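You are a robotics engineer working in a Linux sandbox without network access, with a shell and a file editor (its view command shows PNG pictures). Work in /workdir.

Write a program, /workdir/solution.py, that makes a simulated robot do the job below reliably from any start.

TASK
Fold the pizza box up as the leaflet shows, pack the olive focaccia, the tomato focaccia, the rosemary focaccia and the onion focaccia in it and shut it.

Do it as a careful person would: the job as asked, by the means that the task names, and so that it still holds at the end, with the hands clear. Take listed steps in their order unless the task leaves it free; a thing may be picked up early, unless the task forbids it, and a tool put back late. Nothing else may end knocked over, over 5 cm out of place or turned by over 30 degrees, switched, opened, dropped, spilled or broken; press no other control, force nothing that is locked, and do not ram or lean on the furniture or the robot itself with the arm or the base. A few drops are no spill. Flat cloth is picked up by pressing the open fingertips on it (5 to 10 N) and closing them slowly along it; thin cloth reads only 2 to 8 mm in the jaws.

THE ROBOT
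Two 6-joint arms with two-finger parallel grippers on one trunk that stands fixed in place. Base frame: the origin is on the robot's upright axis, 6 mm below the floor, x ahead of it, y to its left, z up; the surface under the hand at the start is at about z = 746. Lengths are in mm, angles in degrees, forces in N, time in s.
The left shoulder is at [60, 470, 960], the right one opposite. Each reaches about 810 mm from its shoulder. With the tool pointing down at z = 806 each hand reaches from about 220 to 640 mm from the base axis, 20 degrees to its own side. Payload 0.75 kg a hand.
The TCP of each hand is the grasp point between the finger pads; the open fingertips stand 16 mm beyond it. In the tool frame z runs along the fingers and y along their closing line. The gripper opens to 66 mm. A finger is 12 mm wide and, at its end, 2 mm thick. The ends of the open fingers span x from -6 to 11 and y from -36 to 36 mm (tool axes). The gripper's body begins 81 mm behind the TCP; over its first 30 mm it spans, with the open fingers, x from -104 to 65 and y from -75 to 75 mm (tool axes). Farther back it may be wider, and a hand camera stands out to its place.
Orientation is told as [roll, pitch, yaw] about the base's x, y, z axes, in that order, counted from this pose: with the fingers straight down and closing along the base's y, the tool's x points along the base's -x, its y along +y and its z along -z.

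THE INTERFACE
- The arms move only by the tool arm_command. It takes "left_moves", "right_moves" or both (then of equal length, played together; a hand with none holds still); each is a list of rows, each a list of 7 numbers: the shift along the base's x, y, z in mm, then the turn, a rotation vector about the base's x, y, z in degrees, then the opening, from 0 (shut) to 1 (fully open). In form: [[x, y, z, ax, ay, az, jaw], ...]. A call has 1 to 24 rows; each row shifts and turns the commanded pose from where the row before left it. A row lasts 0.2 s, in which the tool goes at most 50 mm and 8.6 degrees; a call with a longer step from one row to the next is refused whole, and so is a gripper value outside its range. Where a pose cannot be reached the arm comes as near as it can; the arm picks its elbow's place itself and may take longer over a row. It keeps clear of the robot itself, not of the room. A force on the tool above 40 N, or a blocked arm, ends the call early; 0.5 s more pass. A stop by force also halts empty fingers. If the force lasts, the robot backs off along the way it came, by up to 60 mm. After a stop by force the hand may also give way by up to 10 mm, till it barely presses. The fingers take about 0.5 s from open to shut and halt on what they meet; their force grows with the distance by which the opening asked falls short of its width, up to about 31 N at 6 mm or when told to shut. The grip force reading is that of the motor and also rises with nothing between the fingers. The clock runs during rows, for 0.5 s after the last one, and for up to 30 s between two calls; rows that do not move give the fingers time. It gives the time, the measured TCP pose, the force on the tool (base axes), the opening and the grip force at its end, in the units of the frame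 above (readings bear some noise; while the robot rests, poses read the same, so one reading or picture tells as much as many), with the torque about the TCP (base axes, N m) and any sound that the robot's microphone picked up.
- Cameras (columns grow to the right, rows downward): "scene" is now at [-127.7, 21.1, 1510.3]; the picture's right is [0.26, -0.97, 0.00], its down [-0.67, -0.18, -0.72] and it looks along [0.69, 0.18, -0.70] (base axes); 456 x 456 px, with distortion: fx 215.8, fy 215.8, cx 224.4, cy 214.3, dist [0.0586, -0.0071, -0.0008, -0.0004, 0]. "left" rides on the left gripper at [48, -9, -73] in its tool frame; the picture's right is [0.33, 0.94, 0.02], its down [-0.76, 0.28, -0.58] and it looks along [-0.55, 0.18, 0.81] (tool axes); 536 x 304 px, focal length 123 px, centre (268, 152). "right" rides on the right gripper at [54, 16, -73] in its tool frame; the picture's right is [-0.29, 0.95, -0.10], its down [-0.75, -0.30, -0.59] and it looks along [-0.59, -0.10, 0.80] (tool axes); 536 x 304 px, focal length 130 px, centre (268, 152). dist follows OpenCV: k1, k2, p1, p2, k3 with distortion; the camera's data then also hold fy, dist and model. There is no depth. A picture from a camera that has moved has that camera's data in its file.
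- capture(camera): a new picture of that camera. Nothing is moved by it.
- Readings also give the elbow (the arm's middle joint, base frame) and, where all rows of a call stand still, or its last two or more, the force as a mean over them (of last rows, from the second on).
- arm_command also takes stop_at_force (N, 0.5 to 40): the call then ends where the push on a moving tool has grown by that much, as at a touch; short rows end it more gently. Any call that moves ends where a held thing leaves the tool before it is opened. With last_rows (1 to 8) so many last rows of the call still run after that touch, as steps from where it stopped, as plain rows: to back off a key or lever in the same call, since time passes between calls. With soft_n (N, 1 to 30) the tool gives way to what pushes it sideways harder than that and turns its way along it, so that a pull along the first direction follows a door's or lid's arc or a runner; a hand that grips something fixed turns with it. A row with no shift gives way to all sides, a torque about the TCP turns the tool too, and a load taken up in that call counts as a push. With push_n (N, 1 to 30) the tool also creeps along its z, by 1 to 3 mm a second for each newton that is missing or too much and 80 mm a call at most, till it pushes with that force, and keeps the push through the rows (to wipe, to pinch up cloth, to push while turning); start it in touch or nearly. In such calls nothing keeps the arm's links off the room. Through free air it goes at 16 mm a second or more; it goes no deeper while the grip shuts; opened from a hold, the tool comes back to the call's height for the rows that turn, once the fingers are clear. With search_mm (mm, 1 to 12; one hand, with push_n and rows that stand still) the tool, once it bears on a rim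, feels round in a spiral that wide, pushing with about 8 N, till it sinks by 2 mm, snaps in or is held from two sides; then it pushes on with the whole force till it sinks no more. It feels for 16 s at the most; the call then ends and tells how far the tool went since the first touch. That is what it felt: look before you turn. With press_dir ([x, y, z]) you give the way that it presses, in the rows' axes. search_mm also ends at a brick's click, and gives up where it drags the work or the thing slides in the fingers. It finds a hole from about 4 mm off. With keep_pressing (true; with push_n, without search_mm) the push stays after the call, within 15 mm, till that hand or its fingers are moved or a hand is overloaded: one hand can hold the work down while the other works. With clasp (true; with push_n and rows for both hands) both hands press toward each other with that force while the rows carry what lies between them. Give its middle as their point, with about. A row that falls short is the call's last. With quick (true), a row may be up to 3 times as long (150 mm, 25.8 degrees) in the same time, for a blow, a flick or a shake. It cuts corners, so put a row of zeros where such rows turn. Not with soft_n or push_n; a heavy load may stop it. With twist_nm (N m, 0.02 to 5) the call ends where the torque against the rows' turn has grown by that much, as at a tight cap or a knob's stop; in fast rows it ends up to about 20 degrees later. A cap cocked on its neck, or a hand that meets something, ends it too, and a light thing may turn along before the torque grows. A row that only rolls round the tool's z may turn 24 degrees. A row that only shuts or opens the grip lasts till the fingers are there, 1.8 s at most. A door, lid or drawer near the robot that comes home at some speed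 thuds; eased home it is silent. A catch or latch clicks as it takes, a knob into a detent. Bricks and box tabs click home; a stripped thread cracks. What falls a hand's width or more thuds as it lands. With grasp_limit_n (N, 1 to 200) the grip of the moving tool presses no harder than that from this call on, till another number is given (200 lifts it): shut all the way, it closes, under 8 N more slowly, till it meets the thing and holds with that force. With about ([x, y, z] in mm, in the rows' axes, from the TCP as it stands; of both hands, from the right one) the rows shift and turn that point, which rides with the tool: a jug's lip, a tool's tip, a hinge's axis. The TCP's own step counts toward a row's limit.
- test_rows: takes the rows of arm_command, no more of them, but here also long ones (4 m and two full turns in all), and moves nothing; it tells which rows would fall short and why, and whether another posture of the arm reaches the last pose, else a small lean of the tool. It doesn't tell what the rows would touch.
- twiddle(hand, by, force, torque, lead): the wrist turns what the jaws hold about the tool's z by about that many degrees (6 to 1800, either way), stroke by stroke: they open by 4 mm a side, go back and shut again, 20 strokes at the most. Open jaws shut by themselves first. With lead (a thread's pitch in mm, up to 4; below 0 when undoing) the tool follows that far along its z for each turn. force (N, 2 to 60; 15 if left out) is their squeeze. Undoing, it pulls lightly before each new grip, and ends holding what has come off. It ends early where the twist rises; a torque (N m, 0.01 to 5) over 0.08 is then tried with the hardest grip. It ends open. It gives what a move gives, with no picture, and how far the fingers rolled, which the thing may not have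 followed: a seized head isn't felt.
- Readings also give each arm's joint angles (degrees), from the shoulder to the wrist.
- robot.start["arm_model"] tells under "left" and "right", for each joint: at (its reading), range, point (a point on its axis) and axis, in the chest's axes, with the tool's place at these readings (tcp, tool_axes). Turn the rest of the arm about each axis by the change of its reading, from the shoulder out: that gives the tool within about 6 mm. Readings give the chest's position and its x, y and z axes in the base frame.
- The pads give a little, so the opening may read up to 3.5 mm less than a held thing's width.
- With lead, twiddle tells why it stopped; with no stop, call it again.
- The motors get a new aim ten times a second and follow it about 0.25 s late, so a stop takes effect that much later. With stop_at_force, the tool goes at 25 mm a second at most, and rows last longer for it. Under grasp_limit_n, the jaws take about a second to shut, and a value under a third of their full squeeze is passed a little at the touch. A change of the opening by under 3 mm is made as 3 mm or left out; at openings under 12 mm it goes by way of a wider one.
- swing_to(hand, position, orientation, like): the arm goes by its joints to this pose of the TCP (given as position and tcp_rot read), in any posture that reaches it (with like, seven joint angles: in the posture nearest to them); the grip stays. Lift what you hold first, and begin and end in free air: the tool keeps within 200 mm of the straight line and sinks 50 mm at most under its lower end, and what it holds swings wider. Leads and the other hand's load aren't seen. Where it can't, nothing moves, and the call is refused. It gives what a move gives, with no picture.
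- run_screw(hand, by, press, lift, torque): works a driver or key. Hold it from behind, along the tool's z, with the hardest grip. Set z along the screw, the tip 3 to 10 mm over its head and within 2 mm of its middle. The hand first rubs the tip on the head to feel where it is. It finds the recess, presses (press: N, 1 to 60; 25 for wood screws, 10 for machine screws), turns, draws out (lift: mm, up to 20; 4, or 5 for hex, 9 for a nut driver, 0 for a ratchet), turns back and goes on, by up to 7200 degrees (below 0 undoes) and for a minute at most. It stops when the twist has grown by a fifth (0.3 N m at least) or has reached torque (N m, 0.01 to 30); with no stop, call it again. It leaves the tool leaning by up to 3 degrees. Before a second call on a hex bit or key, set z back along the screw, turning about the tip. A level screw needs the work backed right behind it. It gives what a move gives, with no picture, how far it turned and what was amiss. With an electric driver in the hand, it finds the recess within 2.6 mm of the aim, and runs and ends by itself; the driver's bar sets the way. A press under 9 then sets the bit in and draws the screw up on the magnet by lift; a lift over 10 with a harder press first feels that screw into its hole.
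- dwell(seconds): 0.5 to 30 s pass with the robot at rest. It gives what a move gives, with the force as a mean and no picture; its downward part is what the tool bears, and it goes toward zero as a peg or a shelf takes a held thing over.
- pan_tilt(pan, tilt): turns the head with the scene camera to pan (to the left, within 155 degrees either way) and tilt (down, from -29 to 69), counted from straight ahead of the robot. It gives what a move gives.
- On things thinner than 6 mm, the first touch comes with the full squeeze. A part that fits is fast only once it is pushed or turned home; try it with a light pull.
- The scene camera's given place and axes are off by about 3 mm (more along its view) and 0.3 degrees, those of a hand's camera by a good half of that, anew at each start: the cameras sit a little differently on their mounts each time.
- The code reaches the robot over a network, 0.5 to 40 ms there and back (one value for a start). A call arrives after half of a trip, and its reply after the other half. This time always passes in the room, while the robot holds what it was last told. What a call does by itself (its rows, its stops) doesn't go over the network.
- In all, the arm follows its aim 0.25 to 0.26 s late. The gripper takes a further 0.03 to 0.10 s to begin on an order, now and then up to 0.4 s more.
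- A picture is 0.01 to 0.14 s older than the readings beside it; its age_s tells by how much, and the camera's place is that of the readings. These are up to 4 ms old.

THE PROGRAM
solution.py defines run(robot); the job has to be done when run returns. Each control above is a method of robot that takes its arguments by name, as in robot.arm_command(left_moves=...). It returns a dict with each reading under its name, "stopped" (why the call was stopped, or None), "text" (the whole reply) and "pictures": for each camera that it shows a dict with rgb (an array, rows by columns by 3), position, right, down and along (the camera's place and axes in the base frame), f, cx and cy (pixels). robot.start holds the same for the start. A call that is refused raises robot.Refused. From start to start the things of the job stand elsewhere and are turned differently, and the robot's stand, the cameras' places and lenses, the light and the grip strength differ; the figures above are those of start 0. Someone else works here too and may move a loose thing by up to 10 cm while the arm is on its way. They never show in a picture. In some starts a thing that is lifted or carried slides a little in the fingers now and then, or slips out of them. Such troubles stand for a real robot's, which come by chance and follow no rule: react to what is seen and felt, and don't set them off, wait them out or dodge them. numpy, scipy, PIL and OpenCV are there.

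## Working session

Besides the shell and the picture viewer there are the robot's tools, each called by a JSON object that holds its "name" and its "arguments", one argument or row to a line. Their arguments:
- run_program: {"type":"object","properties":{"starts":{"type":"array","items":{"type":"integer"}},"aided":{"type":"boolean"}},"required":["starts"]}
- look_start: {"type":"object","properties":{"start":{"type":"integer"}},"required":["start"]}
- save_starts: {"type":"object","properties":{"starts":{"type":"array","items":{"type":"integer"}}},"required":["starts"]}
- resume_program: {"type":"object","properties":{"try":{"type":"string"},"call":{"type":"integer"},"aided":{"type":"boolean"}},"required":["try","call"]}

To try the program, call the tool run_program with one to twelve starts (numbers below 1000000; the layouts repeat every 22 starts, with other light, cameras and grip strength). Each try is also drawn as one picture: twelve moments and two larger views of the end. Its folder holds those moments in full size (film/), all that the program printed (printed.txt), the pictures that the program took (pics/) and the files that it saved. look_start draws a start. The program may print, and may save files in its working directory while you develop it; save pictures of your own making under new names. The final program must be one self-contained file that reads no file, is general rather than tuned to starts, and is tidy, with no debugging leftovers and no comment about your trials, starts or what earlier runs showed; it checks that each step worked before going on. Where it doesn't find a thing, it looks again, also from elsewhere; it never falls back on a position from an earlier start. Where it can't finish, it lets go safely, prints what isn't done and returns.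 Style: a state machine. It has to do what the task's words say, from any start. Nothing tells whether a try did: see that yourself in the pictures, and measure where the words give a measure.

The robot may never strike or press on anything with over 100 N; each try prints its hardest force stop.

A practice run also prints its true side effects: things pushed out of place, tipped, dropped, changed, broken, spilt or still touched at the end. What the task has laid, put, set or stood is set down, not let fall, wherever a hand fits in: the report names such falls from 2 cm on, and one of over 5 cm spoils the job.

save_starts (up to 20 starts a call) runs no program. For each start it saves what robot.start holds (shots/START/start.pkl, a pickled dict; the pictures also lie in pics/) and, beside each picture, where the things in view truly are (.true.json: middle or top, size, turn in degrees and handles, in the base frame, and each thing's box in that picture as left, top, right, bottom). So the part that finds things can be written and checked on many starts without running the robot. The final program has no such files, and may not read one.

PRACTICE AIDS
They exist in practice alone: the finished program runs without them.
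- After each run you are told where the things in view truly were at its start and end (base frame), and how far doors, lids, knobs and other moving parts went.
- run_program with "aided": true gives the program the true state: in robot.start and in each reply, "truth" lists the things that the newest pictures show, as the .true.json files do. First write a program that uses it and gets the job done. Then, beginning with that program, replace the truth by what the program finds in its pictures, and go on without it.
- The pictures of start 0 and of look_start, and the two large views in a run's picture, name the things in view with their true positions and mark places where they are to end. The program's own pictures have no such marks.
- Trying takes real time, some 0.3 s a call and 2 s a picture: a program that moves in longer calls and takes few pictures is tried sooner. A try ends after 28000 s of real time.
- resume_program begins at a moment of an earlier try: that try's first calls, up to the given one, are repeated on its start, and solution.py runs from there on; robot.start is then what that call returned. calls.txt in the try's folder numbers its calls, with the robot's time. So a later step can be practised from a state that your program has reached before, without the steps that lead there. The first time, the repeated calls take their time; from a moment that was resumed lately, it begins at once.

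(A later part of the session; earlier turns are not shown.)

```bash
cd /workdir && cat src/c_arms.py src/d_box.py
```

```text
# ---------------------------------------------------------------- moving the arms

JOINT_FRICTION = np.array([0.34, 0.72, 0.52, 0.15, 0.15, 0.3])
JOINT_STIFFNESS = np.array([1.25, 4.8, 3.7, 1.2, 2.0, 0.4])


def sag(q):
    """How far each soft joint must be led to bear the arm's weight."""
    level = sind(q[1] + q[2])
    return np.array([0, -0.9 * sind(q[1] + 11) - 0.6 * level, -0.55 * level, 0, 0, 0])


class Arm:
    """What is known of one arm: readings, their errors and the pose last commanded."""

    def __init__(self, hand, reply):
        self.hand = hand
        self.zero, self.sense, self.bias = np.zeros((3, 6))
        self.jaw = 1.0
        self.push = np.zeros(3)
        self.read(reply)
        self.command = self.goal = self.reading
        self.aim = self.ordered = self.q_before = self.q

    def read(self, reply):
        h = self.hand
        R = Rotation.from_euler("xyz", reply[h + "_tcp_rot"], degrees=True).as_matrix() @ DOWN
        self.reading = frame(R, reply[h + "_position"])
        self.q = np.delete(reply[h + "_joint angles"], 2)
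        exact = joints_for(h, self.reading)
        if np.abs(exact - self.q).max() < 2:
            self.q = exact
        self.force = np.array(reply.get(h + "_mean force", reply[h + "_force"]), float)
        self.width = reply[h + "_grip_width"]

    @property
    def pose(self):
        """Best estimate of where the tool truly is."""
        return forward(self.hand, self.q + self.zero)

    def tip(self, point=TIP):
        return apply(self.pose, point)

    def lag(self):
        return apply(self.goal, TIP) - self.tip()

    def balls(self):
        """Balls that cover the whole arm."""
        balls = hull(self.hand, self.pose, self.width / OPENING)
        return np.vstack([balls, np.linspace(balls[-6] + [0, 0, 0, 14], [*shoulder(self.hand), 50], 7)])

    def levers(self, q):
        """How the fingertips move with each joint, in metres a radian."""
        here = apply(forward(self.hand, q), TIP)
        return np.array([apply(forward(self.hand, q + d), TIP) - here for d in 0.0573 * np.eye(6)])

    def strain(self, q):
        """How far each soft joint must be led to bear the arm and exert self.push."""
        return sag(q) + (self.levers(q) @ self.push / JOINT_STIFFNESS if self.push.any() else 0.0)

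    def stiffness(self):
        """Newtons at the fingertips for each millimetre that they are held off their command."""
        levers = self.levers(self.q)
        return np.linalg.inv(17.45 * levers.T @ (levers / JOINT_STIFFNESS[:, None]))

    def row_to(self, goal, jaw, push):
        """The row that takes the tool to a true pose, leading each joint by its friction."""
        q, self.push = joints_for(self.hand, goal) - self.zero, push
        self.sense = np.clip(self.sense + (q - self.aim) / 0.12, -1, 1)
        self.ordered = q + self.bias + JOINT_FRICTION * self.sense + self.strain(q)
        command = forward(self.hand, self.ordered)
        shift = command[:3, 3] - self.command[:3, 3]
        spin = turn_vector(command[:3, :3] @ self.command[:3, :3].T)
        share = min(1.0, 49 / (np.linalg.norm(shift) + 1e-9), 8.5 / (np.linalg.norm(spin) + 1e-9))
        self.command = frame(turn(share * spin) @ self.command[:3, :3], self.command[:3, 3] + share * shift)
        self.aim, self.goal, self.jaw = q, goal, jaw
        return [float(v) for v in (*(share * shift), *(share * spin), np.clip(jaw, 0, 1))]

    def learn(self):
        """In free air, splits each joint's lag behind its command into friction and sag."""
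        lag = self.ordered - self.q - self.strain(self.q)
        sliding = self.sense * (self.q - self.q_before) > 0.12
        held = np.clip(self.bias, lag - JOINT_FRICTION, lag + JOINT_FRICTION)
        self.bias += 0.6 * (np.where(sliding, lag - JOINT_FRICTION * np.sign(self.sense), held) - self.bias)
        self.sense = np.clip((lag - self.bias) / JOINT_FRICTION, -1, 1)
        self.aim = self.q.copy()


class Arms:
    """Moves both arms along paths of true poses."""

    def __init__(self, robot):
        self.robot = robot
        self.arm = {h: Arm(h, robot.start) for h in SIDE}
        self.sounds = []

    def __getitem__(self, hand):
        return self.arm[hand]

    def balls(self):
        return np.vstack([arm.balls() for arm in self.arm.values()])

    def take(self, reply):
        for arm in self.arm.values():
            arm.read(reply)
        self.sounds += [str(v) for k, v in reply.items() if "sound" in k or "heard" in k]
        return reply

    def chain(self, hand, marks, speed=30.0):
        """Cuts a path through marks of (pose, jaw, push) into rows; speed is in mm a row."""
        arm = self.arm[hand]
        rows = [(arm.goal, arm.jaw, arm.push)]
        for pose, jaw, push in marks:
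            last, last_jaw, last_push = rows[-1]
            far = np.linalg.norm(pose[:3, 3] - last[:3, 3]) / speed
            spin = np.linalg.norm(turn_vector(pose[:3, :3] @ last[:3, :3].T)) / min(6.5, 1.5 + speed / 2)
            n = int(np.ceil(max(1, far, spin, 3 * abs(jaw - last_jaw), np.linalg.norm(push - last_push) / 3)))
            rows += [(blend(last, pose, s, TIP), last_jaw + s * (jaw - last_jaw), last_push + s * (push - last_push))
                     for s in np.arange(1, n + 1) / n]
        return rows[1:]

    def steps(self, hand, poses, jaw=None, push=None, speed=30.0):
        arm = self.arm[hand]
        jaw = arm.jaw if jaw is None else jaw
        push = arm.push if push is None else np.asarray(push, float)
        return self.chain(hand, [(pose, jaw, push) for pose in poses or [arm.goal]], speed)

    def play(self, plans, **options):
        """Plays the steps of one or both hands together."""
        count = max(len(p) for p in plans.values())
        plans = {h: p + p[-1:] * (count - len(p)) for h, p in plans.items()}
        for h, plan in plans.items():
            self.arm[h].q_before = self.arm[h].q
            if joint_margin(h, np.array([step[0] for step in plan])).min() < -15:
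                raise Trouble(f"a path of the {h} hand is out of reach")
        done = 0
        while done < count:
            rows = {h + "_moves": [self.arm[h].row_to(*s) for s in p[done:done + 24]] for h, p in plans.items()}
            reply = self.take(self.robot.arm_command(**rows, **options))
            slip = re.search(r"row (\d+).*left the tool", reply["stopped"] or "")
            if reply["stopped"]:
                self.anchor(*SIDE)
                if not slip:
                    raise Trouble(reply["stopped"])
                plans = {h: plans.get(h, [(arm.goal, arm.jaw, arm.push)] * count) for h, arm in self.arm.items()}
            for hand in SIDE:
                if any(key.startswith(hand) and "out of reach" in key for key in reply):
                    self.anchor(hand)
                    if np.linalg.norm(self.arm[hand].lag()) > 25:
                        raise Trouble(f"the {hand} hand fell short of its goal")
            done = min(done + int(slip[1]), count - 1) if slip else done + 24

    def move(self, hand, *poses, jaw=None, push=None, speed=30.0, **options):
        self.play({hand: self.steps(hand, poses, jaw, push, speed)}, **options)

    def follow(self, hand, legs, speed=5.0, most=10.0):
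        """Follows legs of (pose, jaw, expected load), pushing harder where the tool falls behind."""
        arm, extra = self.arm[hand], np.zeros(3)
        for leg in legs:
            self.play({hand: self.chain(hand, [(pose, jaw, load + extra) for pose, jaw, load in leg], speed)})
            extra += 0.6 * arm.stiffness() @ arm.lag()
            extra *= min(1.0, most / (np.linalg.norm(extra) + 1e-9))
            yield extra

    def bear(self, hand, force, idle):
        """With the fingertips stuck on something, trims the push until the reading matches."""
        arm = self.arm[hand]
        for _ in range(2):
            missing = force + arm.force - idle
            if np.linalg.norm(missing) < 3.5:
                break
            self.move(hand, push=arm.push + 0.8 * missing)

    def settle(self, hand, within=1.5, tries=2):
        """In free air, corrects the command until the tool rests at its goal."""
        arm = self.arm[hand]
        for _ in range(tries):
            if np.linalg.norm(arm.lag()) < within:
                break
            arm.learn()
            self.move(hand, arm.goal)

    def reach(self, hand, *poses, within=1.5, **how):
        """Moves through free air and settles at the last pose."""
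        plan = self.steps(hand, poses, **how)
        before = plan[-2][0] if len(plan) > 1 else self.arm[hand].goal
        end, *rest = plan[-1]
        self.play({hand: plan[:-1] + [(blend(before, end, s), *rest) for s in (0.6, 0.88, 1.0)]})
        self.settle(hand, within)

    def anchor(self, *hands):
        """Tells hands outright to stay where they are, so that the poses from which rows count are known."""
        for hand in hands:
            arm = self.arm[hand]
            arm.aim, arm.ordered = arm.q, arm.q + sag(arm.q)
            arm.command = forward(hand, arm.ordered)
            angles = Rotation.from_matrix(arm.command[:3, :3] @ DOWN).as_euler("xyz", degrees=True)
            self.take(self.robot.swing_to(hand=hand, position=arm.command[:3, 3].tolist(), orientation=angles.tolist(),
                                          like=np.insert(arm.ordered, 2, 0).tolist()))

    def nudge(self, hand, offset, **how):
        self.move(hand, frame(p=offset) @ self.arm[hand].goal, **how)

    def wait(self, seconds):
        self.take(self.robot.dwell(seconds=seconds))


# ---------------------------------------------------------------- the box

CARD = 3.0
ENDS = {"far": 1, "near": -1}


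def symmetric(half):
    return half + [(-x, y) for x, y in half[::-1]]


def cutting_plan():
    """Each panel of the flat blank: its parent, a point on its crease, its way out from there, its outline."""
    plan = {
        "base": (None, (0, 0), (0, 1), symmetric([(101.5, -81.5), (101.5, 81.5)])),
        "front": ("base", (0, -81.5), (0, -1), symmetric([(100.5, -129.6), (100.5, -81.5)])),
        "top": ("front", (0, -129.6), (0, -1), symmetric([(99.5, -136.4), (99.5, -129.6)])),
        "inner": ("top", (0, -136.4), (0, -1),
                  symmetric([(36, -181.7), (39, -184.8), (73, -184.8), (76, -181.7), (98, -181.7), (99, -136.4)])),
        "back": ("base", (0, 81.5), (0, 1), symmetric([(100.5, 81.5), (100.5, 129.7)])),
        "lid": ("back", (0, 129.7), (0, 1), symmetric([(97, 129.7), (97, 282.5)])),
        "flap": ("lid", (0, 282.5), (0, 1), symmetric([(95, 282.5), (79.3, 322.5)])),
    }
    for end, s in ENDS.items():
        for name, parent, crease, out, outline in (
                ("side", "base", (101.5, 0), (1, 0), [(101.5, -78), (149.8, -78), (149.8, 78), (101.5, 78)]),
                ("front ear", end + " side", (125, -78.1), (0, -1),
                 [(103, -137), (138.5, -137), (148.3, -118), (148.3, -78.1), (103, -78.1)]),
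                ("back ear", end + " side", (125, 78.1), (0, 1),
                 [(103.5, 78.1), (147, 78.1), (147, 114), (136.5, 132.2), (103.5, 132.2)]),
                ("wing", "lid", (97, 206), (1, 0),
                 [(97, 135.5), (104.5, 135.5), (127, 161), (135.5, 179), (135.5, 262.5), (97, 276)])):
            plan[f"{end} {name}"] = (parent, (s * crease[0], crease[1]), (s * out[0], out[1]),
                                     [(s * x, y) for x, y in outline[::s]])
    return {name: Panel(parent, np.array([*crease, 0.0]), np.array([*out, 0.0]), np.c_[outline, np.zeros(len(outline))])
            for name, (parent, crease, out, outline) in plan.items()}


Panel = collections.namedtuple("Panel", "parent crease out outline")
PANELS = cutting_plan()


def rim_points():
    """Points along the panels' outlines: their panel numbers, places in the flat blank and ways out."""
    found = []
    for number, panel in enumerate(PANELS.values()):
        corners = panel.outline
        winding = np.sign(np.cross(corners, np.roll(corners, -1, 0))[:, 2].sum())
        for a, b in zip(corners, np.roll(corners, -1, 0)):
            length = np.linalg.norm(b - a)
            found += [(number, a + along * unit(b - a), winding * np.cross(unit(b - a), EZ))
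                      for along in np.linspace(3.5, length - 3.5, int(length / 6))]
    return map(np.array, zip(*found))


def panel_chart():
    chart = np.full((700, 700), -1, np.int16)
    for number, panel in enumerate(PANELS.values()):
        cv2.fillPoly(chart, [np.int32(np.rint(panel.outline[:, :2] + 350))], number)
    return chart


RIM_PANEL, RIM, RIM_OUT = rim_points()
PANEL_CHART = panel_chart()


def panel_at(points):
    """Numbers of the panels at points of the flat blank, -1 off it."""
    column, row = np.clip(np.rint(points[:, :2] + 350), 0, 699).astype(int).T
    return PANEL_CHART[row, column]


def carry(places, panels, points):
    """Takes points of the flat blank along with their panels."""
    return np.einsum("nij,nj->ni", places[panels, :3, :3], points) + places[panels, :3, 3]


@functools.lru_cache(4096)
def hinge(name, angle):
    panel = PANELS[name]
    return about(turn(angle * np.cross(panel.out, EZ)), panel.crease)


class Box:
    """Where the box is and how far each crease is folded. Its y points to the lid."""

    def __init__(self, pose, angle=None):
        self.pose = pose
        self.angle = dict(dict.fromkeys(PANELS, 0.0), **(angle or {}))

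    def folded(self, angles):
        return Box(self.pose, dict(self.angle, **angles))

    def places(self):
        """For each panel, the motion that takes it from the flat blank to where it is."""
        places = {None: self.pose}
        for name, panel in PANELS.items():
            places[name] = places[panel.parent] @ hinge(name, float(self.angle[name]))
        del places[None]
        return places

    def place(self, name):
        return self.places()[name]

    def way(self, vector):
        return self.pose[:3, :3] @ np.asarray(vector, float)

    def balls(self):
        """Balls along the rims of the panels."""
        points = carry(np.array(list(self.places().values())), RIM_PANEL[::2], RIM[::2])
        return np.c_[points, np.full(len(points), CARD / 2)]
```

```bash
cd /workdir && cat src/e_sight.py src/f_room.py src/g_strokes.py
```

```text
# ---------------------------------------------------------------- seeing

CELL = 4.0
GRID = np.stack(np.meshgrid(np.arange(60, 860, CELL), np.arange(-620, 780, CELL), [0.0], indexing="ij"), -1)[:, :, 0]
SPHERE = unit(list(itertools.product((-1, 0, 1), repeat=3)))
WORKTOP = GRID[42:128:3, 80:268:3].reshape(-1, 3)


def cell_of(points):
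    """Index into GRID of the cells under the points."""
    ij = np.rint((np.asarray(points)[..., :2] - GRID[0, 0, :2]) / CELL).astype(int)
    return tuple(np.moveaxis(np.clip(ij, 0, np.array(GRID.shape[:2]) - 1), -1, 0))


def nudged(v):
    """The small motion given by a shift and a rotation vector."""
    return frame(turn(v[3:6]), v[:3])


class Shot:
    """A picture and its camera. The warmth of a pixel is 0 on the table and 1 or more on card."""

    def __init__(self, camera, picture, arm, table):
        self.camera, self.rgb = camera, picture["rgb"].astype(np.float32)
        self.told = self.pose = frame(np.array([picture[k] for k in ("right", "down", "along")]).T, picture["position"])
        self.focal = np.array([picture["f"], picture.get("fy", picture["f"])])
        self.centre = np.array([picture["cx"], picture["cy"]])
        self.dist = picture.get("dist", np.zeros(5))
        if arm:
            self.q, self.mount = arm.q, inverse(arm.reading) @ self.told
            self.pose = arm.pose @ self.mount
        self.red, green, blue = cv2.split(cv2.GaussianBlur(self.rgb, (0, 0), 0.6) + 4)
        redness, blueness = np.log(self.red / green) + np.clip(self.red - 235, 0, 20) / 160, np.log(blue / green)
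        uv = self.project(WORKTOP + table * EZ)
        uv = uv[self.inside(uv)] if self.inside(uv).sum() > 60 else self.centre * (1 + np.mgrid[-1:1:30j, -1:1:30j].reshape(2, -1).T)
        self.lit = np.float32(np.maximum(self.red, green) > 0.34 * np.percentile(self.sample(green, uv), 80))
        reds, blues, lit = (self.sample(cv2.blur(image, (5, 5)), uv) for image in (redness, blueness, self.lit))
        cloth = np.argsort(reds - lit)[int(0.04 * lit.sum()):int(0.2 * lit.sum()) + 1]
        self.exposure = np.sqrt(np.median(self.sample(green, uv[cloth])))
        redness, blueness = redness - np.median(reds[cloth]), blueness - np.median(blues[cloth])
        self.warmth = (redness - 0.7 * np.maximum(blueness, 0)) / 0.22
        self.pale = np.clip(cv2.blur(blueness, (3, 3)) / 0.06 - 0.8, 0, 1)

    def project(self, points, pose=None):
        local = apply(inverse(self.pose if pose is None else pose), points)
        x, y = np.moveaxis(np.clip(local[..., :2] / np.maximum(local[..., 2:], 1.0), -30, 30), -1, 0)
        k1, k2, p1, p2, k3 = self.dist
        r2 = np.minimum(x * x + y * y, 3.5)
        radial = 1 + r2 * (k1 + r2 * (k2 + r2 * k3))
        return self.centre + self.focal * np.stack([x * radial + 2 * p1 * x * y + p2 * (r2 + 2 * x * x),
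                                                    y * radial + 2 * p2 * x * y + p1 * (r2 + 2 * y * y)], -1)

    def inside(self, uv, margin=2):
        return ((uv >= margin) & (uv < np.array(self.rgb.shape[1::-1]) - 1 - margin)).all(-1)

    def sample(self, image, uv):
        return map_coordinates(image, [uv[..., 1], uv[..., 0]], order=1)

    def cardness(self):
        """1 on card, -1 on the table and 0 on dark or grey things."""
        return np.clip(2.5 * self.warmth - 1.25, -1, 1) * self.lit * (1 - self.pale)

    def from_above(self, image, height):
        """The image laid out on the level plane at a height, cell by cell of GRID."""
        return self.sample(image, self.project(GRID + height * EZ))

    def cover(self, box):
        """The pixels that the box covers."""
        mask = np.zeros(self.red.shape, np.float32)
        for name, T in box.places().items():
            for face in (-CARD / 2, CARD / 2):
                cv2.fillPoly(mask, [np.int32(16 * self.project(apply(T, PANELS[name].outline + face * EZ)))], 1.0, shift=4)
        return mask

    def discs(self, balls):
        """The pixels that the balls cover."""
        mask = np.zeros(self.red.shape, np.float32)
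        for *centre, radius in balls[(balls[:, :3] - self.pose[:3, 3]) @ self.pose[:3, 2] > balls[:, 3] + 3]:
            cv2.fillConvexPoly(mask, cv2.convexHull(np.int32(self.project(centre + radius * SPHERE))), 1.0)
        return mask

    def rims(self, box):
        """The points of the box's rims that are in sight: their panels, flat places, pixels and outward normals."""
        T, eye = np.array(list(box.places().values())), self.pose[:3, 3]
        uv, ahead, beyond, above = (self.project(carry(T, RIM_PANEL, RIM + step))
                                    for step in (0, np.cross(EZ, RIM_OUT), RIM_OUT, EZ))
        normal = unit((ahead - uv)[:, ::-1] * [1, -1])
        normal *= np.sign(((beyond - uv) * normal).sum(1, keepdims=True))
        flat = RIM + CARD / 2 * np.sign(((above - uv) * normal).sum(1, keepdims=True)) * EZ
        points = carry(T, RIM_PANEL, flat)
        uv = self.project(points)
        seen = self.inside(uv) & ((points - eye) @ self.pose[:3, 2] > 25)
        for number, back in enumerate(map(inverse, T)):
            a, b = apply(back, eye), apply(back, points)
            crossing = a + (b - a) * a[2] / (a[2] - b[:, 2:] + 1e-9)
            seen &= ~((np.sign(a[2]) * b[:, 2] < -2) & (panel_at(crossing) == number))
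        return RIM_PANEL[seen], flat[seen], uv[seen], normal[seen]

    def outline(self, box, window):
        """Finds the edges between card and table within a window of pixels round the box's expected outline."""
        panel, flat, uv, normal = self.rims(box)
        cover = self.cover(box)
        outer = sum(self.sample(cover, uv + d * normal) for d in (2.2, 3.5)) < 0.3
        panel, flat, uv, normal = panel[outer], flat[outer], uv[outer], normal[outer]
        steps = np.arange(-window - 2.5, window + 2.6, 0.25)
        red, warmth, lit = (self.sample(image, uv[:, None] + steps[:, None] * normal[:, None])
                            for image in (self.red, self.warmth, self.lit))
        change = np.clip(warmth[:, :-20] - warmth[:, 20:] - 0.3, 0, 0.3) * (warmth[:, 20:] < 0.55) * (lit[:, :-20] * lit[:, 20:] > 0.9)
        strength = change * (np.abs(red[:, 8:-12] - red[:, 12:-8]) + 12 * (warmth[:, 8:-12] - warmth[:, 12:-8]))
        found = strength.max(1, initial=0) > 1.5
        target = uv + steps[10:-10][strength.argmax(1)][:, None] * normal
        return panel[found], flat[found], target[found], normal[found]


def adjust(model, spread, shots, windows):
    """Fits the parameters of a model, which gives a box and camera poses, to the edges in the shots.

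    The parameters start at 0 and are expected within their spread. Also returns the edge points matched in each shot."""
    x = np.zeros(len(spread))
    for window in windows:
        box, poses = model(x)
        for shot, pose in zip(shots, poses):
            shot.pose = pose
        edges = [shot.outline(box, window / (2 if shot.camera == "scene" else 1)) for shot in shots]

        def misses(x):
            box, poses = model(x)
            T = np.array(list(box.places().values()))
            return [((shot.project(carry(T, panel, flat), pose) - target) * normal).sum(1)
                    for shot, pose, (panel, flat, target, normal) in zip(shots, poses, edges)]

        miss = np.concatenate(misses(x))
        slope = np.array([np.concatenate(misses(x + 0.01 * d)) - miss for d in np.diag(spread)]).T / 0.01
        step = np.zeros(len(x))
        for scale in np.geomspace(window, window / 6, 6):
            weight = 0.8 / (1 + ((miss + slope @ step) / scale) ** 2) ** 2 / max(1, window / 4)
            step = -np.linalg.solve(slope.T @ (weight[:, None] * slope) + np.eye(len(x)), slope.T @ (weight * miss) + x / spread)
        x = x + step * spread
    for shot, pose in zip(shots, model(x)[1]):
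        shot.pose = pose
    return x, misses(x)


def search_table(shot, box, yaws):
    """The place on the table where a box of this shape best explains a shot, and how well, up to 1."""
    level = box.pose[2, 3]
    cardness, half, found = shot.from_above(shot.cardness(), level), 100, []
    padded = np.pad(cardness, half)
    for yaw in yaws:
        i, j = cell_of(box.pose[:3, 3])
        shadow = shot.from_above(shot.cover(Box(frame(rz(yaw), GRID[i, j] + level * EZ), box.angle)), level)
        shadow = np.pad(shadow, half)[i:i + 2 * half + 1, j:j + 2 * half + 1]
        ring = cv2.dilate(shadow, np.ones((11, 11))) - shadow
        score = cv2.matchTemplate(padded, shadow / shadow.sum() - ring / ring.sum(), cv2.TM_CCORR) / 2
        found.append((score.max(), frame(rz(yaw), GRID.reshape(-1, 3)[score.argmax()] + level * EZ)))
    score, pose = max(found, key=lambda f: f[0])
    return Box(pose, box.angle), score




# ---------------------------------------------------------------- the focaccias and the room

PIECE = np.array([57.0, 43.5, 21.0])
BOARD = 12.0


def patch(size, step):
    """Points that cover a level rectangle about the origin."""
    x, y = (np.linspace(-s / 2, s / 2, int(s / step) + 1) for s in size)
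    return np.stack(np.meshgrid(x, y, [0.0], indexing="ij"), -1)[:, :, 0]


def find_pieces(shot, centre, span):
    """Poses of the golden oblongs that a shot shows in a level square about a centre, the plainest first."""
    points = patch((span, span), 1.5) + centre
    uv = shot.project(points)
    red, _, blue = cv2.split(np.sqrt(shot.rgb))
    golden = shot.sample(red - blue, uv) / shot.exposure
    blind = np.float32(~shot.inside(uv))
    yaws, scores = np.arange(-90, 90, 4), []
    for yaw in yaws:
        stencil = (patch((90, 90), 1.5) @ rz(yaw))[..., :2]
        beyond = np.abs(stencil) - PIECE[:2] / 2
        core = np.float32(beyond.max(-1) < -2)
        sides = []
        for axis, sign in itertools.product((0, 1), (1, -1)):
            side = (sign * stencil[..., axis] > 0) & (beyond[..., 1 - axis] < -3)
            inner, outer = (side * excess(3.5 - np.abs(beyond[..., axis] - d)) for d in (-3.5, 4.5))
            sides.append(cv2.filter2D(golden, -1, 0.7 * inner / inner.sum() + 0.3 * core / core.sum() - outer / outer.sum()))
        scores.append(excess(sides).prod(0) ** 0.125 * excess(np.min(sides, 0)) ** 0.5 * (cv2.filter2D(blind, -1, core) < 1))
    best, which, found = np.max(scores, 0), np.argmax(scores, 0), []
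    while best.max() > 0.02:
        peak = np.unravel_index(best.argmax(), best.shape)
        found.append((best[peak], frame(rz(yaws[which[peak]]), points[peak])))
        best[np.linalg.norm(points - points[peak], axis=-1) < 38] = 0
    return found


def blobs(mask, least):
    """The convex hulls of the connected parts of a mask over GRID that cover at least so many square centimetres."""
    count, labels, stats, _ = cv2.connectedComponentsWithStats(cv2.morphologyEx(np.uint8(mask), cv2.MORPH_OPEN, np.ones((3, 3))))
    areas = stats[:, cv2.CC_STAT_AREA] * CELL ** 2 / 100
    return [convex(labels == n) for n in np.argsort(-areas) if n and areas[n] >= least]


def convex(mask):
    return cv2.fillConvexPoly(np.uint8(mask), cv2.convexHull(cv2.findNonZero(np.uint8(mask))), 1) > 0


class Room:
    """The table, the board and the leaflet, as the scene camera shows them beside the box."""

    def __init__(self, shot, box, robot):
        self.level = box.pose[2, 3] - CARD / 2
        card, hidden, warmth, pale, lit, green = (shot.from_above(image, self.level) for image in (
            shot.cover(box), shot.discs(robot), shot.warmth, shot.pale, shot.lit, shot.rgb[..., 1]))
        open_view = (hidden < 0.5) & (cv2.dilate(card, np.ones((5, 5))) < 0.5) & shot.inside(shot.project(GRID + self.level * EZ))
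        cloth = np.uint8(open_view & (warmth < 0.5) & (pale < 0.5) & (lit > 0.5))
        self.table = blobs(cv2.morphologyEx(cloth, cv2.MORPH_OPEN, np.ones((7, 7))) + cv2.dilate(card, np.ones((9, 9))) > 0.5, 0)[0]
        self.inland = CELL * (distance_transform_edt(self.table) - distance_transform_edt(~self.table))
        bright = green * cv2.GaussianBlur(1.0 * cloth, (0, 0), 22) > 1.2 * cv2.GaussianBlur(green * cloth, (0, 0), 22)
        tall = blobs(open_view & bright & (GRID[..., 0] > box.pose[0, 3] + 60), 60)
        self.leaflet = np.any([0 * bright] + [blob for blob in tall if blob[-10:].any() and self.inland[blob].max() > 25], 0)
        boards = blobs(open_view & (warmth > 0.7) & ~self.leaflet & (self.inland > 8), 150)
        if not boards:
            raise Trouble("the serving board was not found")
        self.board = boards[0]
        self.ramp = np.zeros(bright.shape)
        inward = unit((shot.pose[:3, 3] - GRID) * [1, 1, 0])
        for depth in np.arange(0, 170, CELL):
            self.ramp[self.leaflet[cell_of(GRID + depth * inward)]] = 12 + 1.55 * depth
        self.furnish(None)

    def board_centre(self):
        return GRID[self.board].mean(0) + (self.level + BOARD + PIECE[2] / 2) * EZ

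    def furnish(self, pieces):
        """Works out the distance to all things, with the focaccias at these poses or else anywhere on the board."""
        self.pieces = pieces
        height = np.maximum(self.ramp, self.board * (BOARD + (PIECE[2] if pieces is None else 0)))
        for pose in pieces or ():
            height[cell_of(apply(pose, patch(PIECE[:2], 2)))] = BOARD + PIECE[2]
        coarse = cv2.dilate(height, np.ones((2, 2)))[::2, ::2]
        self.distance = distance_transform_edt(coarse[..., None] <= np.arange(-4, 360, 2 * CELL).clip(0) - 1e-3 * (coarse[..., None] > 0), 2 * CELL)

    def gap(self, balls):
        """Least distance from a set of balls, or from each of many sets, to the things on the table."""
        index = (balls[..., :3] - GRID[0, 0] - self.level * EZ) / (2 * CELL)
        return (map_coordinates(self.distance, np.moveaxis(index, -1, 0), order=1, mode="nearest") - balls[..., 3]).min(-1)


# ---------------------------------------------------------------- where the hands go to work the card
# A stroke maps the progress of a fold to the tool's pose, its opening and the load that it has to exert.

CREASE_MOMENT = 1.72
SIDE_HEIGHT = 48.3
GRIP_LEANS = (12, 18, 24, 6)
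SLOTS = ((37, 39), (-37, 39), (37, -32), (-37, -32))


def legs(stroke, stops):
    """Cuts a stroke at the stops into legs for Arms.follow."""
    return [[stroke(t) for t in ((a + b) / 2, b)] for a, b in zip(stops, stops[1:])]


def prying_tool(name):
    """The left tool's attitude with one pad facing the edge of a side, and that pad."""
    out = PANELS[name].out
    R = attitude(90, 8, atan2d(-out[1], -out[0]))
    return R, pad(np.sign(R[:, 1] @ out))


def prying_pose(box, name, place):
    return box.pose @ tip_at(place, *prying_tool(name))


def side_stroke(box, name, crease, angle):
    """A pad pushes a side over."""
    out = PANELS[name].out
    ray, across = out * cosd(angle) + EZ * sind(angle), EZ * cosd(angle) - out * sind(angle)
    if angle < 82:
        height = np.clip(SIDE_HEIGHT * sind(angle) - 14, 2, 34)
        place = SIDE_HEIGHT * ray - (SIDE_HEIGHT * sind(angle) - height) * (EZ + 0.14 * out)
        load = 6 * across - np.clip((65 - angle) / 6, 0, 6) * ray
    else:
        place, load = 35 * ray, 7.5 * across
    return prying_pose(box, name, crease + place - CARD / 2 * across + 25 * EY), 1.0, box.way(load)


def ear_pose(box, name, R, angle, off=0.0):
    """The shut fingers, in attitude R, lie against the outer face of an ear."""
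    panel, T = PANELS[name], box.folded({name: angle}).place(name)
    flank = FINGERS @ R.T
    flank = flank[flank[:, 2] < 24] @ T[:3, :3]
    radius = np.clip(42 - np.average(flank @ panel.out, weights=np.exp(flank @ (EZ - 0.2 * panel.out) / 2)), 30, 56)
    place = panel.crease + radius * panel.out - 4 * np.sign(panel.crease[0]) * EX - (CARD / 2 + flank[:, 2].max() + off) * EZ
    return tip_at(apply(T, place), R)


def side_grip(box, end, along, pitch):
    """A standing side is between the fingers."""
    return box.pose @ tip_at([104 * end, along, 24], rx(pitch) @ attitude(90, 6, 90 + 90 * end))


def tipping_stroke(box, end, angle):
    """A grip on a side swings the base up about the front crease."""
    swing = about(rx(angle), PANELS["front"].crease)
    pose = tip_at(apply(swing, [104 * end, 55, 24]), rx(0.45 * angle - 15) @ attitude(90, 6, 90 + 90 * end))
    return box.pose @ pose, 0.0, box.way(min(4, angle / 4) * swing[:3, 2])


def ray_at(slope):
    """The direction of a part of the front wall that has risen to a slope."""
    return EZ * sind(slope) - EY * cosd(slope)


def pinning_pose(box, front):
    """The shut left fingers reach between the ears and bear on the front wall."""
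    return box.pose @ tip_at(PANELS["front"].crease + 33 * ray_at(front) + 3 * ray_at(front + 90), rx(-50) @ ry(-8) @ DOWN)


def hooking_stroke(box, lean, front, slope):
    """The shut right fingers push the inner wall up to a slope, first with their flank and then with their tips."""
    flank = max(slope, 65)
    edge = PANELS["front"].crease + 48 * ray_at(front) + 52 * ray_at(slope)
    place = edge - np.interp(slope, [65, 110], [28, 20]) * ray_at(flank) - 3.5 * ray_at(flank + 90)
    return box.pose @ tip_at(place, rx(45) @ ry(-lean) @ DOWN), 0.0, box.way(np.interp(slope, [50, 110], [3, 7]) * ray_at(slope + 90))


def rolling_stroke(box, lean, front, slope=0.0):
    """The outer finger raises the front wall; the inner one rolls the inner wall over to a slope."""
    ray, across = ray_at(front), ray_at(front + 90)
    tilt, width, load = np.interp(front, [40, 80], [48, 62]), OPENING, 5 * across
    outer = (PANELS["front"].crease - 10 * EX + np.interp(slope, [180, 235], [38, 24]) * ray
             - (CARD / 2 + 14 * max(0, sind(90 - tilt - front))) * across)
    if slope:
        rolled = Box(np.eye(4), {"front": front, "top": min(88, slope - front - 8), "inner": max(8, slope - front - 88)})
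        span = apply(rolled.place("inner"), [-10, -165, -CARD / 2]) - outer
        tilt, width = max(0, atan2d(span[2], span[1])), np.linalg.norm(span) + np.interp(slope, [170, 210], [0, 5])
        load = np.interp(slope, [150, 185], [5, 1]) * EY - np.interp(slope, [150, 195], [0, 12]) * EZ
    jaw = width / OPENING
    return box.pose @ tip_at(outer, rx(tilt) @ ry(-lean) @ DOWN, pad(-1, jaw)), jaw, box.way(load)


def front_grip(box, lean, width=10.0, rock=0.0, height=15.0):
    """The rolled front wall is between the fingers."""
    return box.pose @ tip_at([-10, -83 + width / 2, height], rx(rock) @ ry(-lean) @ DOWN)


def raising_pose(box, slope):
    """The lower finger is behind the end of the lid, which rises to a slope in one with the back wall."""
    place = apply(about(rx(slope), PANELS["back"].crease), [0, 298, -CARD / 2 - 24 * max(0, sind(45 - slope))])
    return box.pose @ tip_at(place, rx(np.clip(slope, 45, 75) - 90) @ DOWN, pad(1))


def rim_pose(box, name, twist, out, up, point=TIP):
    """The tool is twisted about the crease of a wing or the flap, with one of its points out and up from there."""
    panel = PANELS[name]
    place = panel.crease + abs(panel.out[0]) * 34 * EY + out * panel.out + up * EZ
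    R = turn(twist * np.cross(panel.out, EZ)) @ rz(min(4, -15 * panel.out[0])) @ rx(-90) @ DOWN
    return box.place("lid") @ tip_at(place, R, point)


def twisting_pose(box, name, angle):
    """A grip holds a wing or the flap at an angle; for the flap the lid dips to spare the wrist."""
    radius, dip = (10, box.angle["back"] - 16) if name == "flap" else (25, 0)
    lowered = box.folded({"back": box.angle["back"] - dip * np.interp(angle, [70, 124], [0, 1])})
    return rim_pose(lowered, name, angle, radius * cosd(angle), radius * sind(angle))


def flattening_pose(box, name, twist, inward, jaw=1.0, below=3.0):
    """One finger is under the lid and the other outside a standing wing."""
    return rim_pose(box, name, -twist, -inward, -below - 5 * sind(twist), pad(1, jaw))


def closing_stroke(box, slope):
    """The front finger leads the lid shut while the other backs the box."""
    T = box.folded({"back": min(slope, 90), "lid": max(0, slope - 90)}).place("lid")
    lean = np.interp(slope, [40, 90, 136, 162, 180], [62, 47, 45, 28, 20])
    along = np.interp(slope, [40, 95, 136], [132, 85, (OPENING * cosd(lean) - 1) / -cosd(max(slope, 136))])
    place = apply(T, [-25, 129.7 + along, -CARD / 2 - np.interp(slope, [40, 70, 150], [8, 2, 1])])
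    return tip_at(place, box.pose[:3, :3] @ rx(-lean) @ DOWN, pad(-1)), 1.0, np.interp(slope, [40, 125], [0, 5]) * T[:3, 2]


def fence_pose(box, x, y, z, lean=42):
    """The right hand leans in from the front, under the closing lid."""
    return box.pose @ tip_at([x, y, z], attitude(-90, lean, 90))


def piece_grip(piece, pitch, roll=0.0):
    """The fingers are on the long sides of a focaccia, their tips swung by pitch toward its x and by roll toward its y."""
    depth = PIECE[2] / 2 - 3.5 - 5 * abs(sind(pitch)) - 25 * abs(sind(roll))
    return piece @ tip_at([depth * sind(pitch), 0, -depth], rx(roll) @ ry(-pitch) @ DOWN)


def slot_pose(box, slot):
    return box.pose @ frame(rz(90), [*slot, (CARD + PIECE[2]) / 2])


def slot_pitches(slot):
    """How far the fingers can lean in a slot without touching the front wall."""
    return (0, 5, 10, 15) + (21, 27) * (slot[1] > 0)


def viewing_pose(target, R, distance):
    """The hand's camera sees the target from a distance, clear of the fingers."""
    return tip_at(target, R, np.array([48 + 0.1 * distance, 0, distance - 73]))
```

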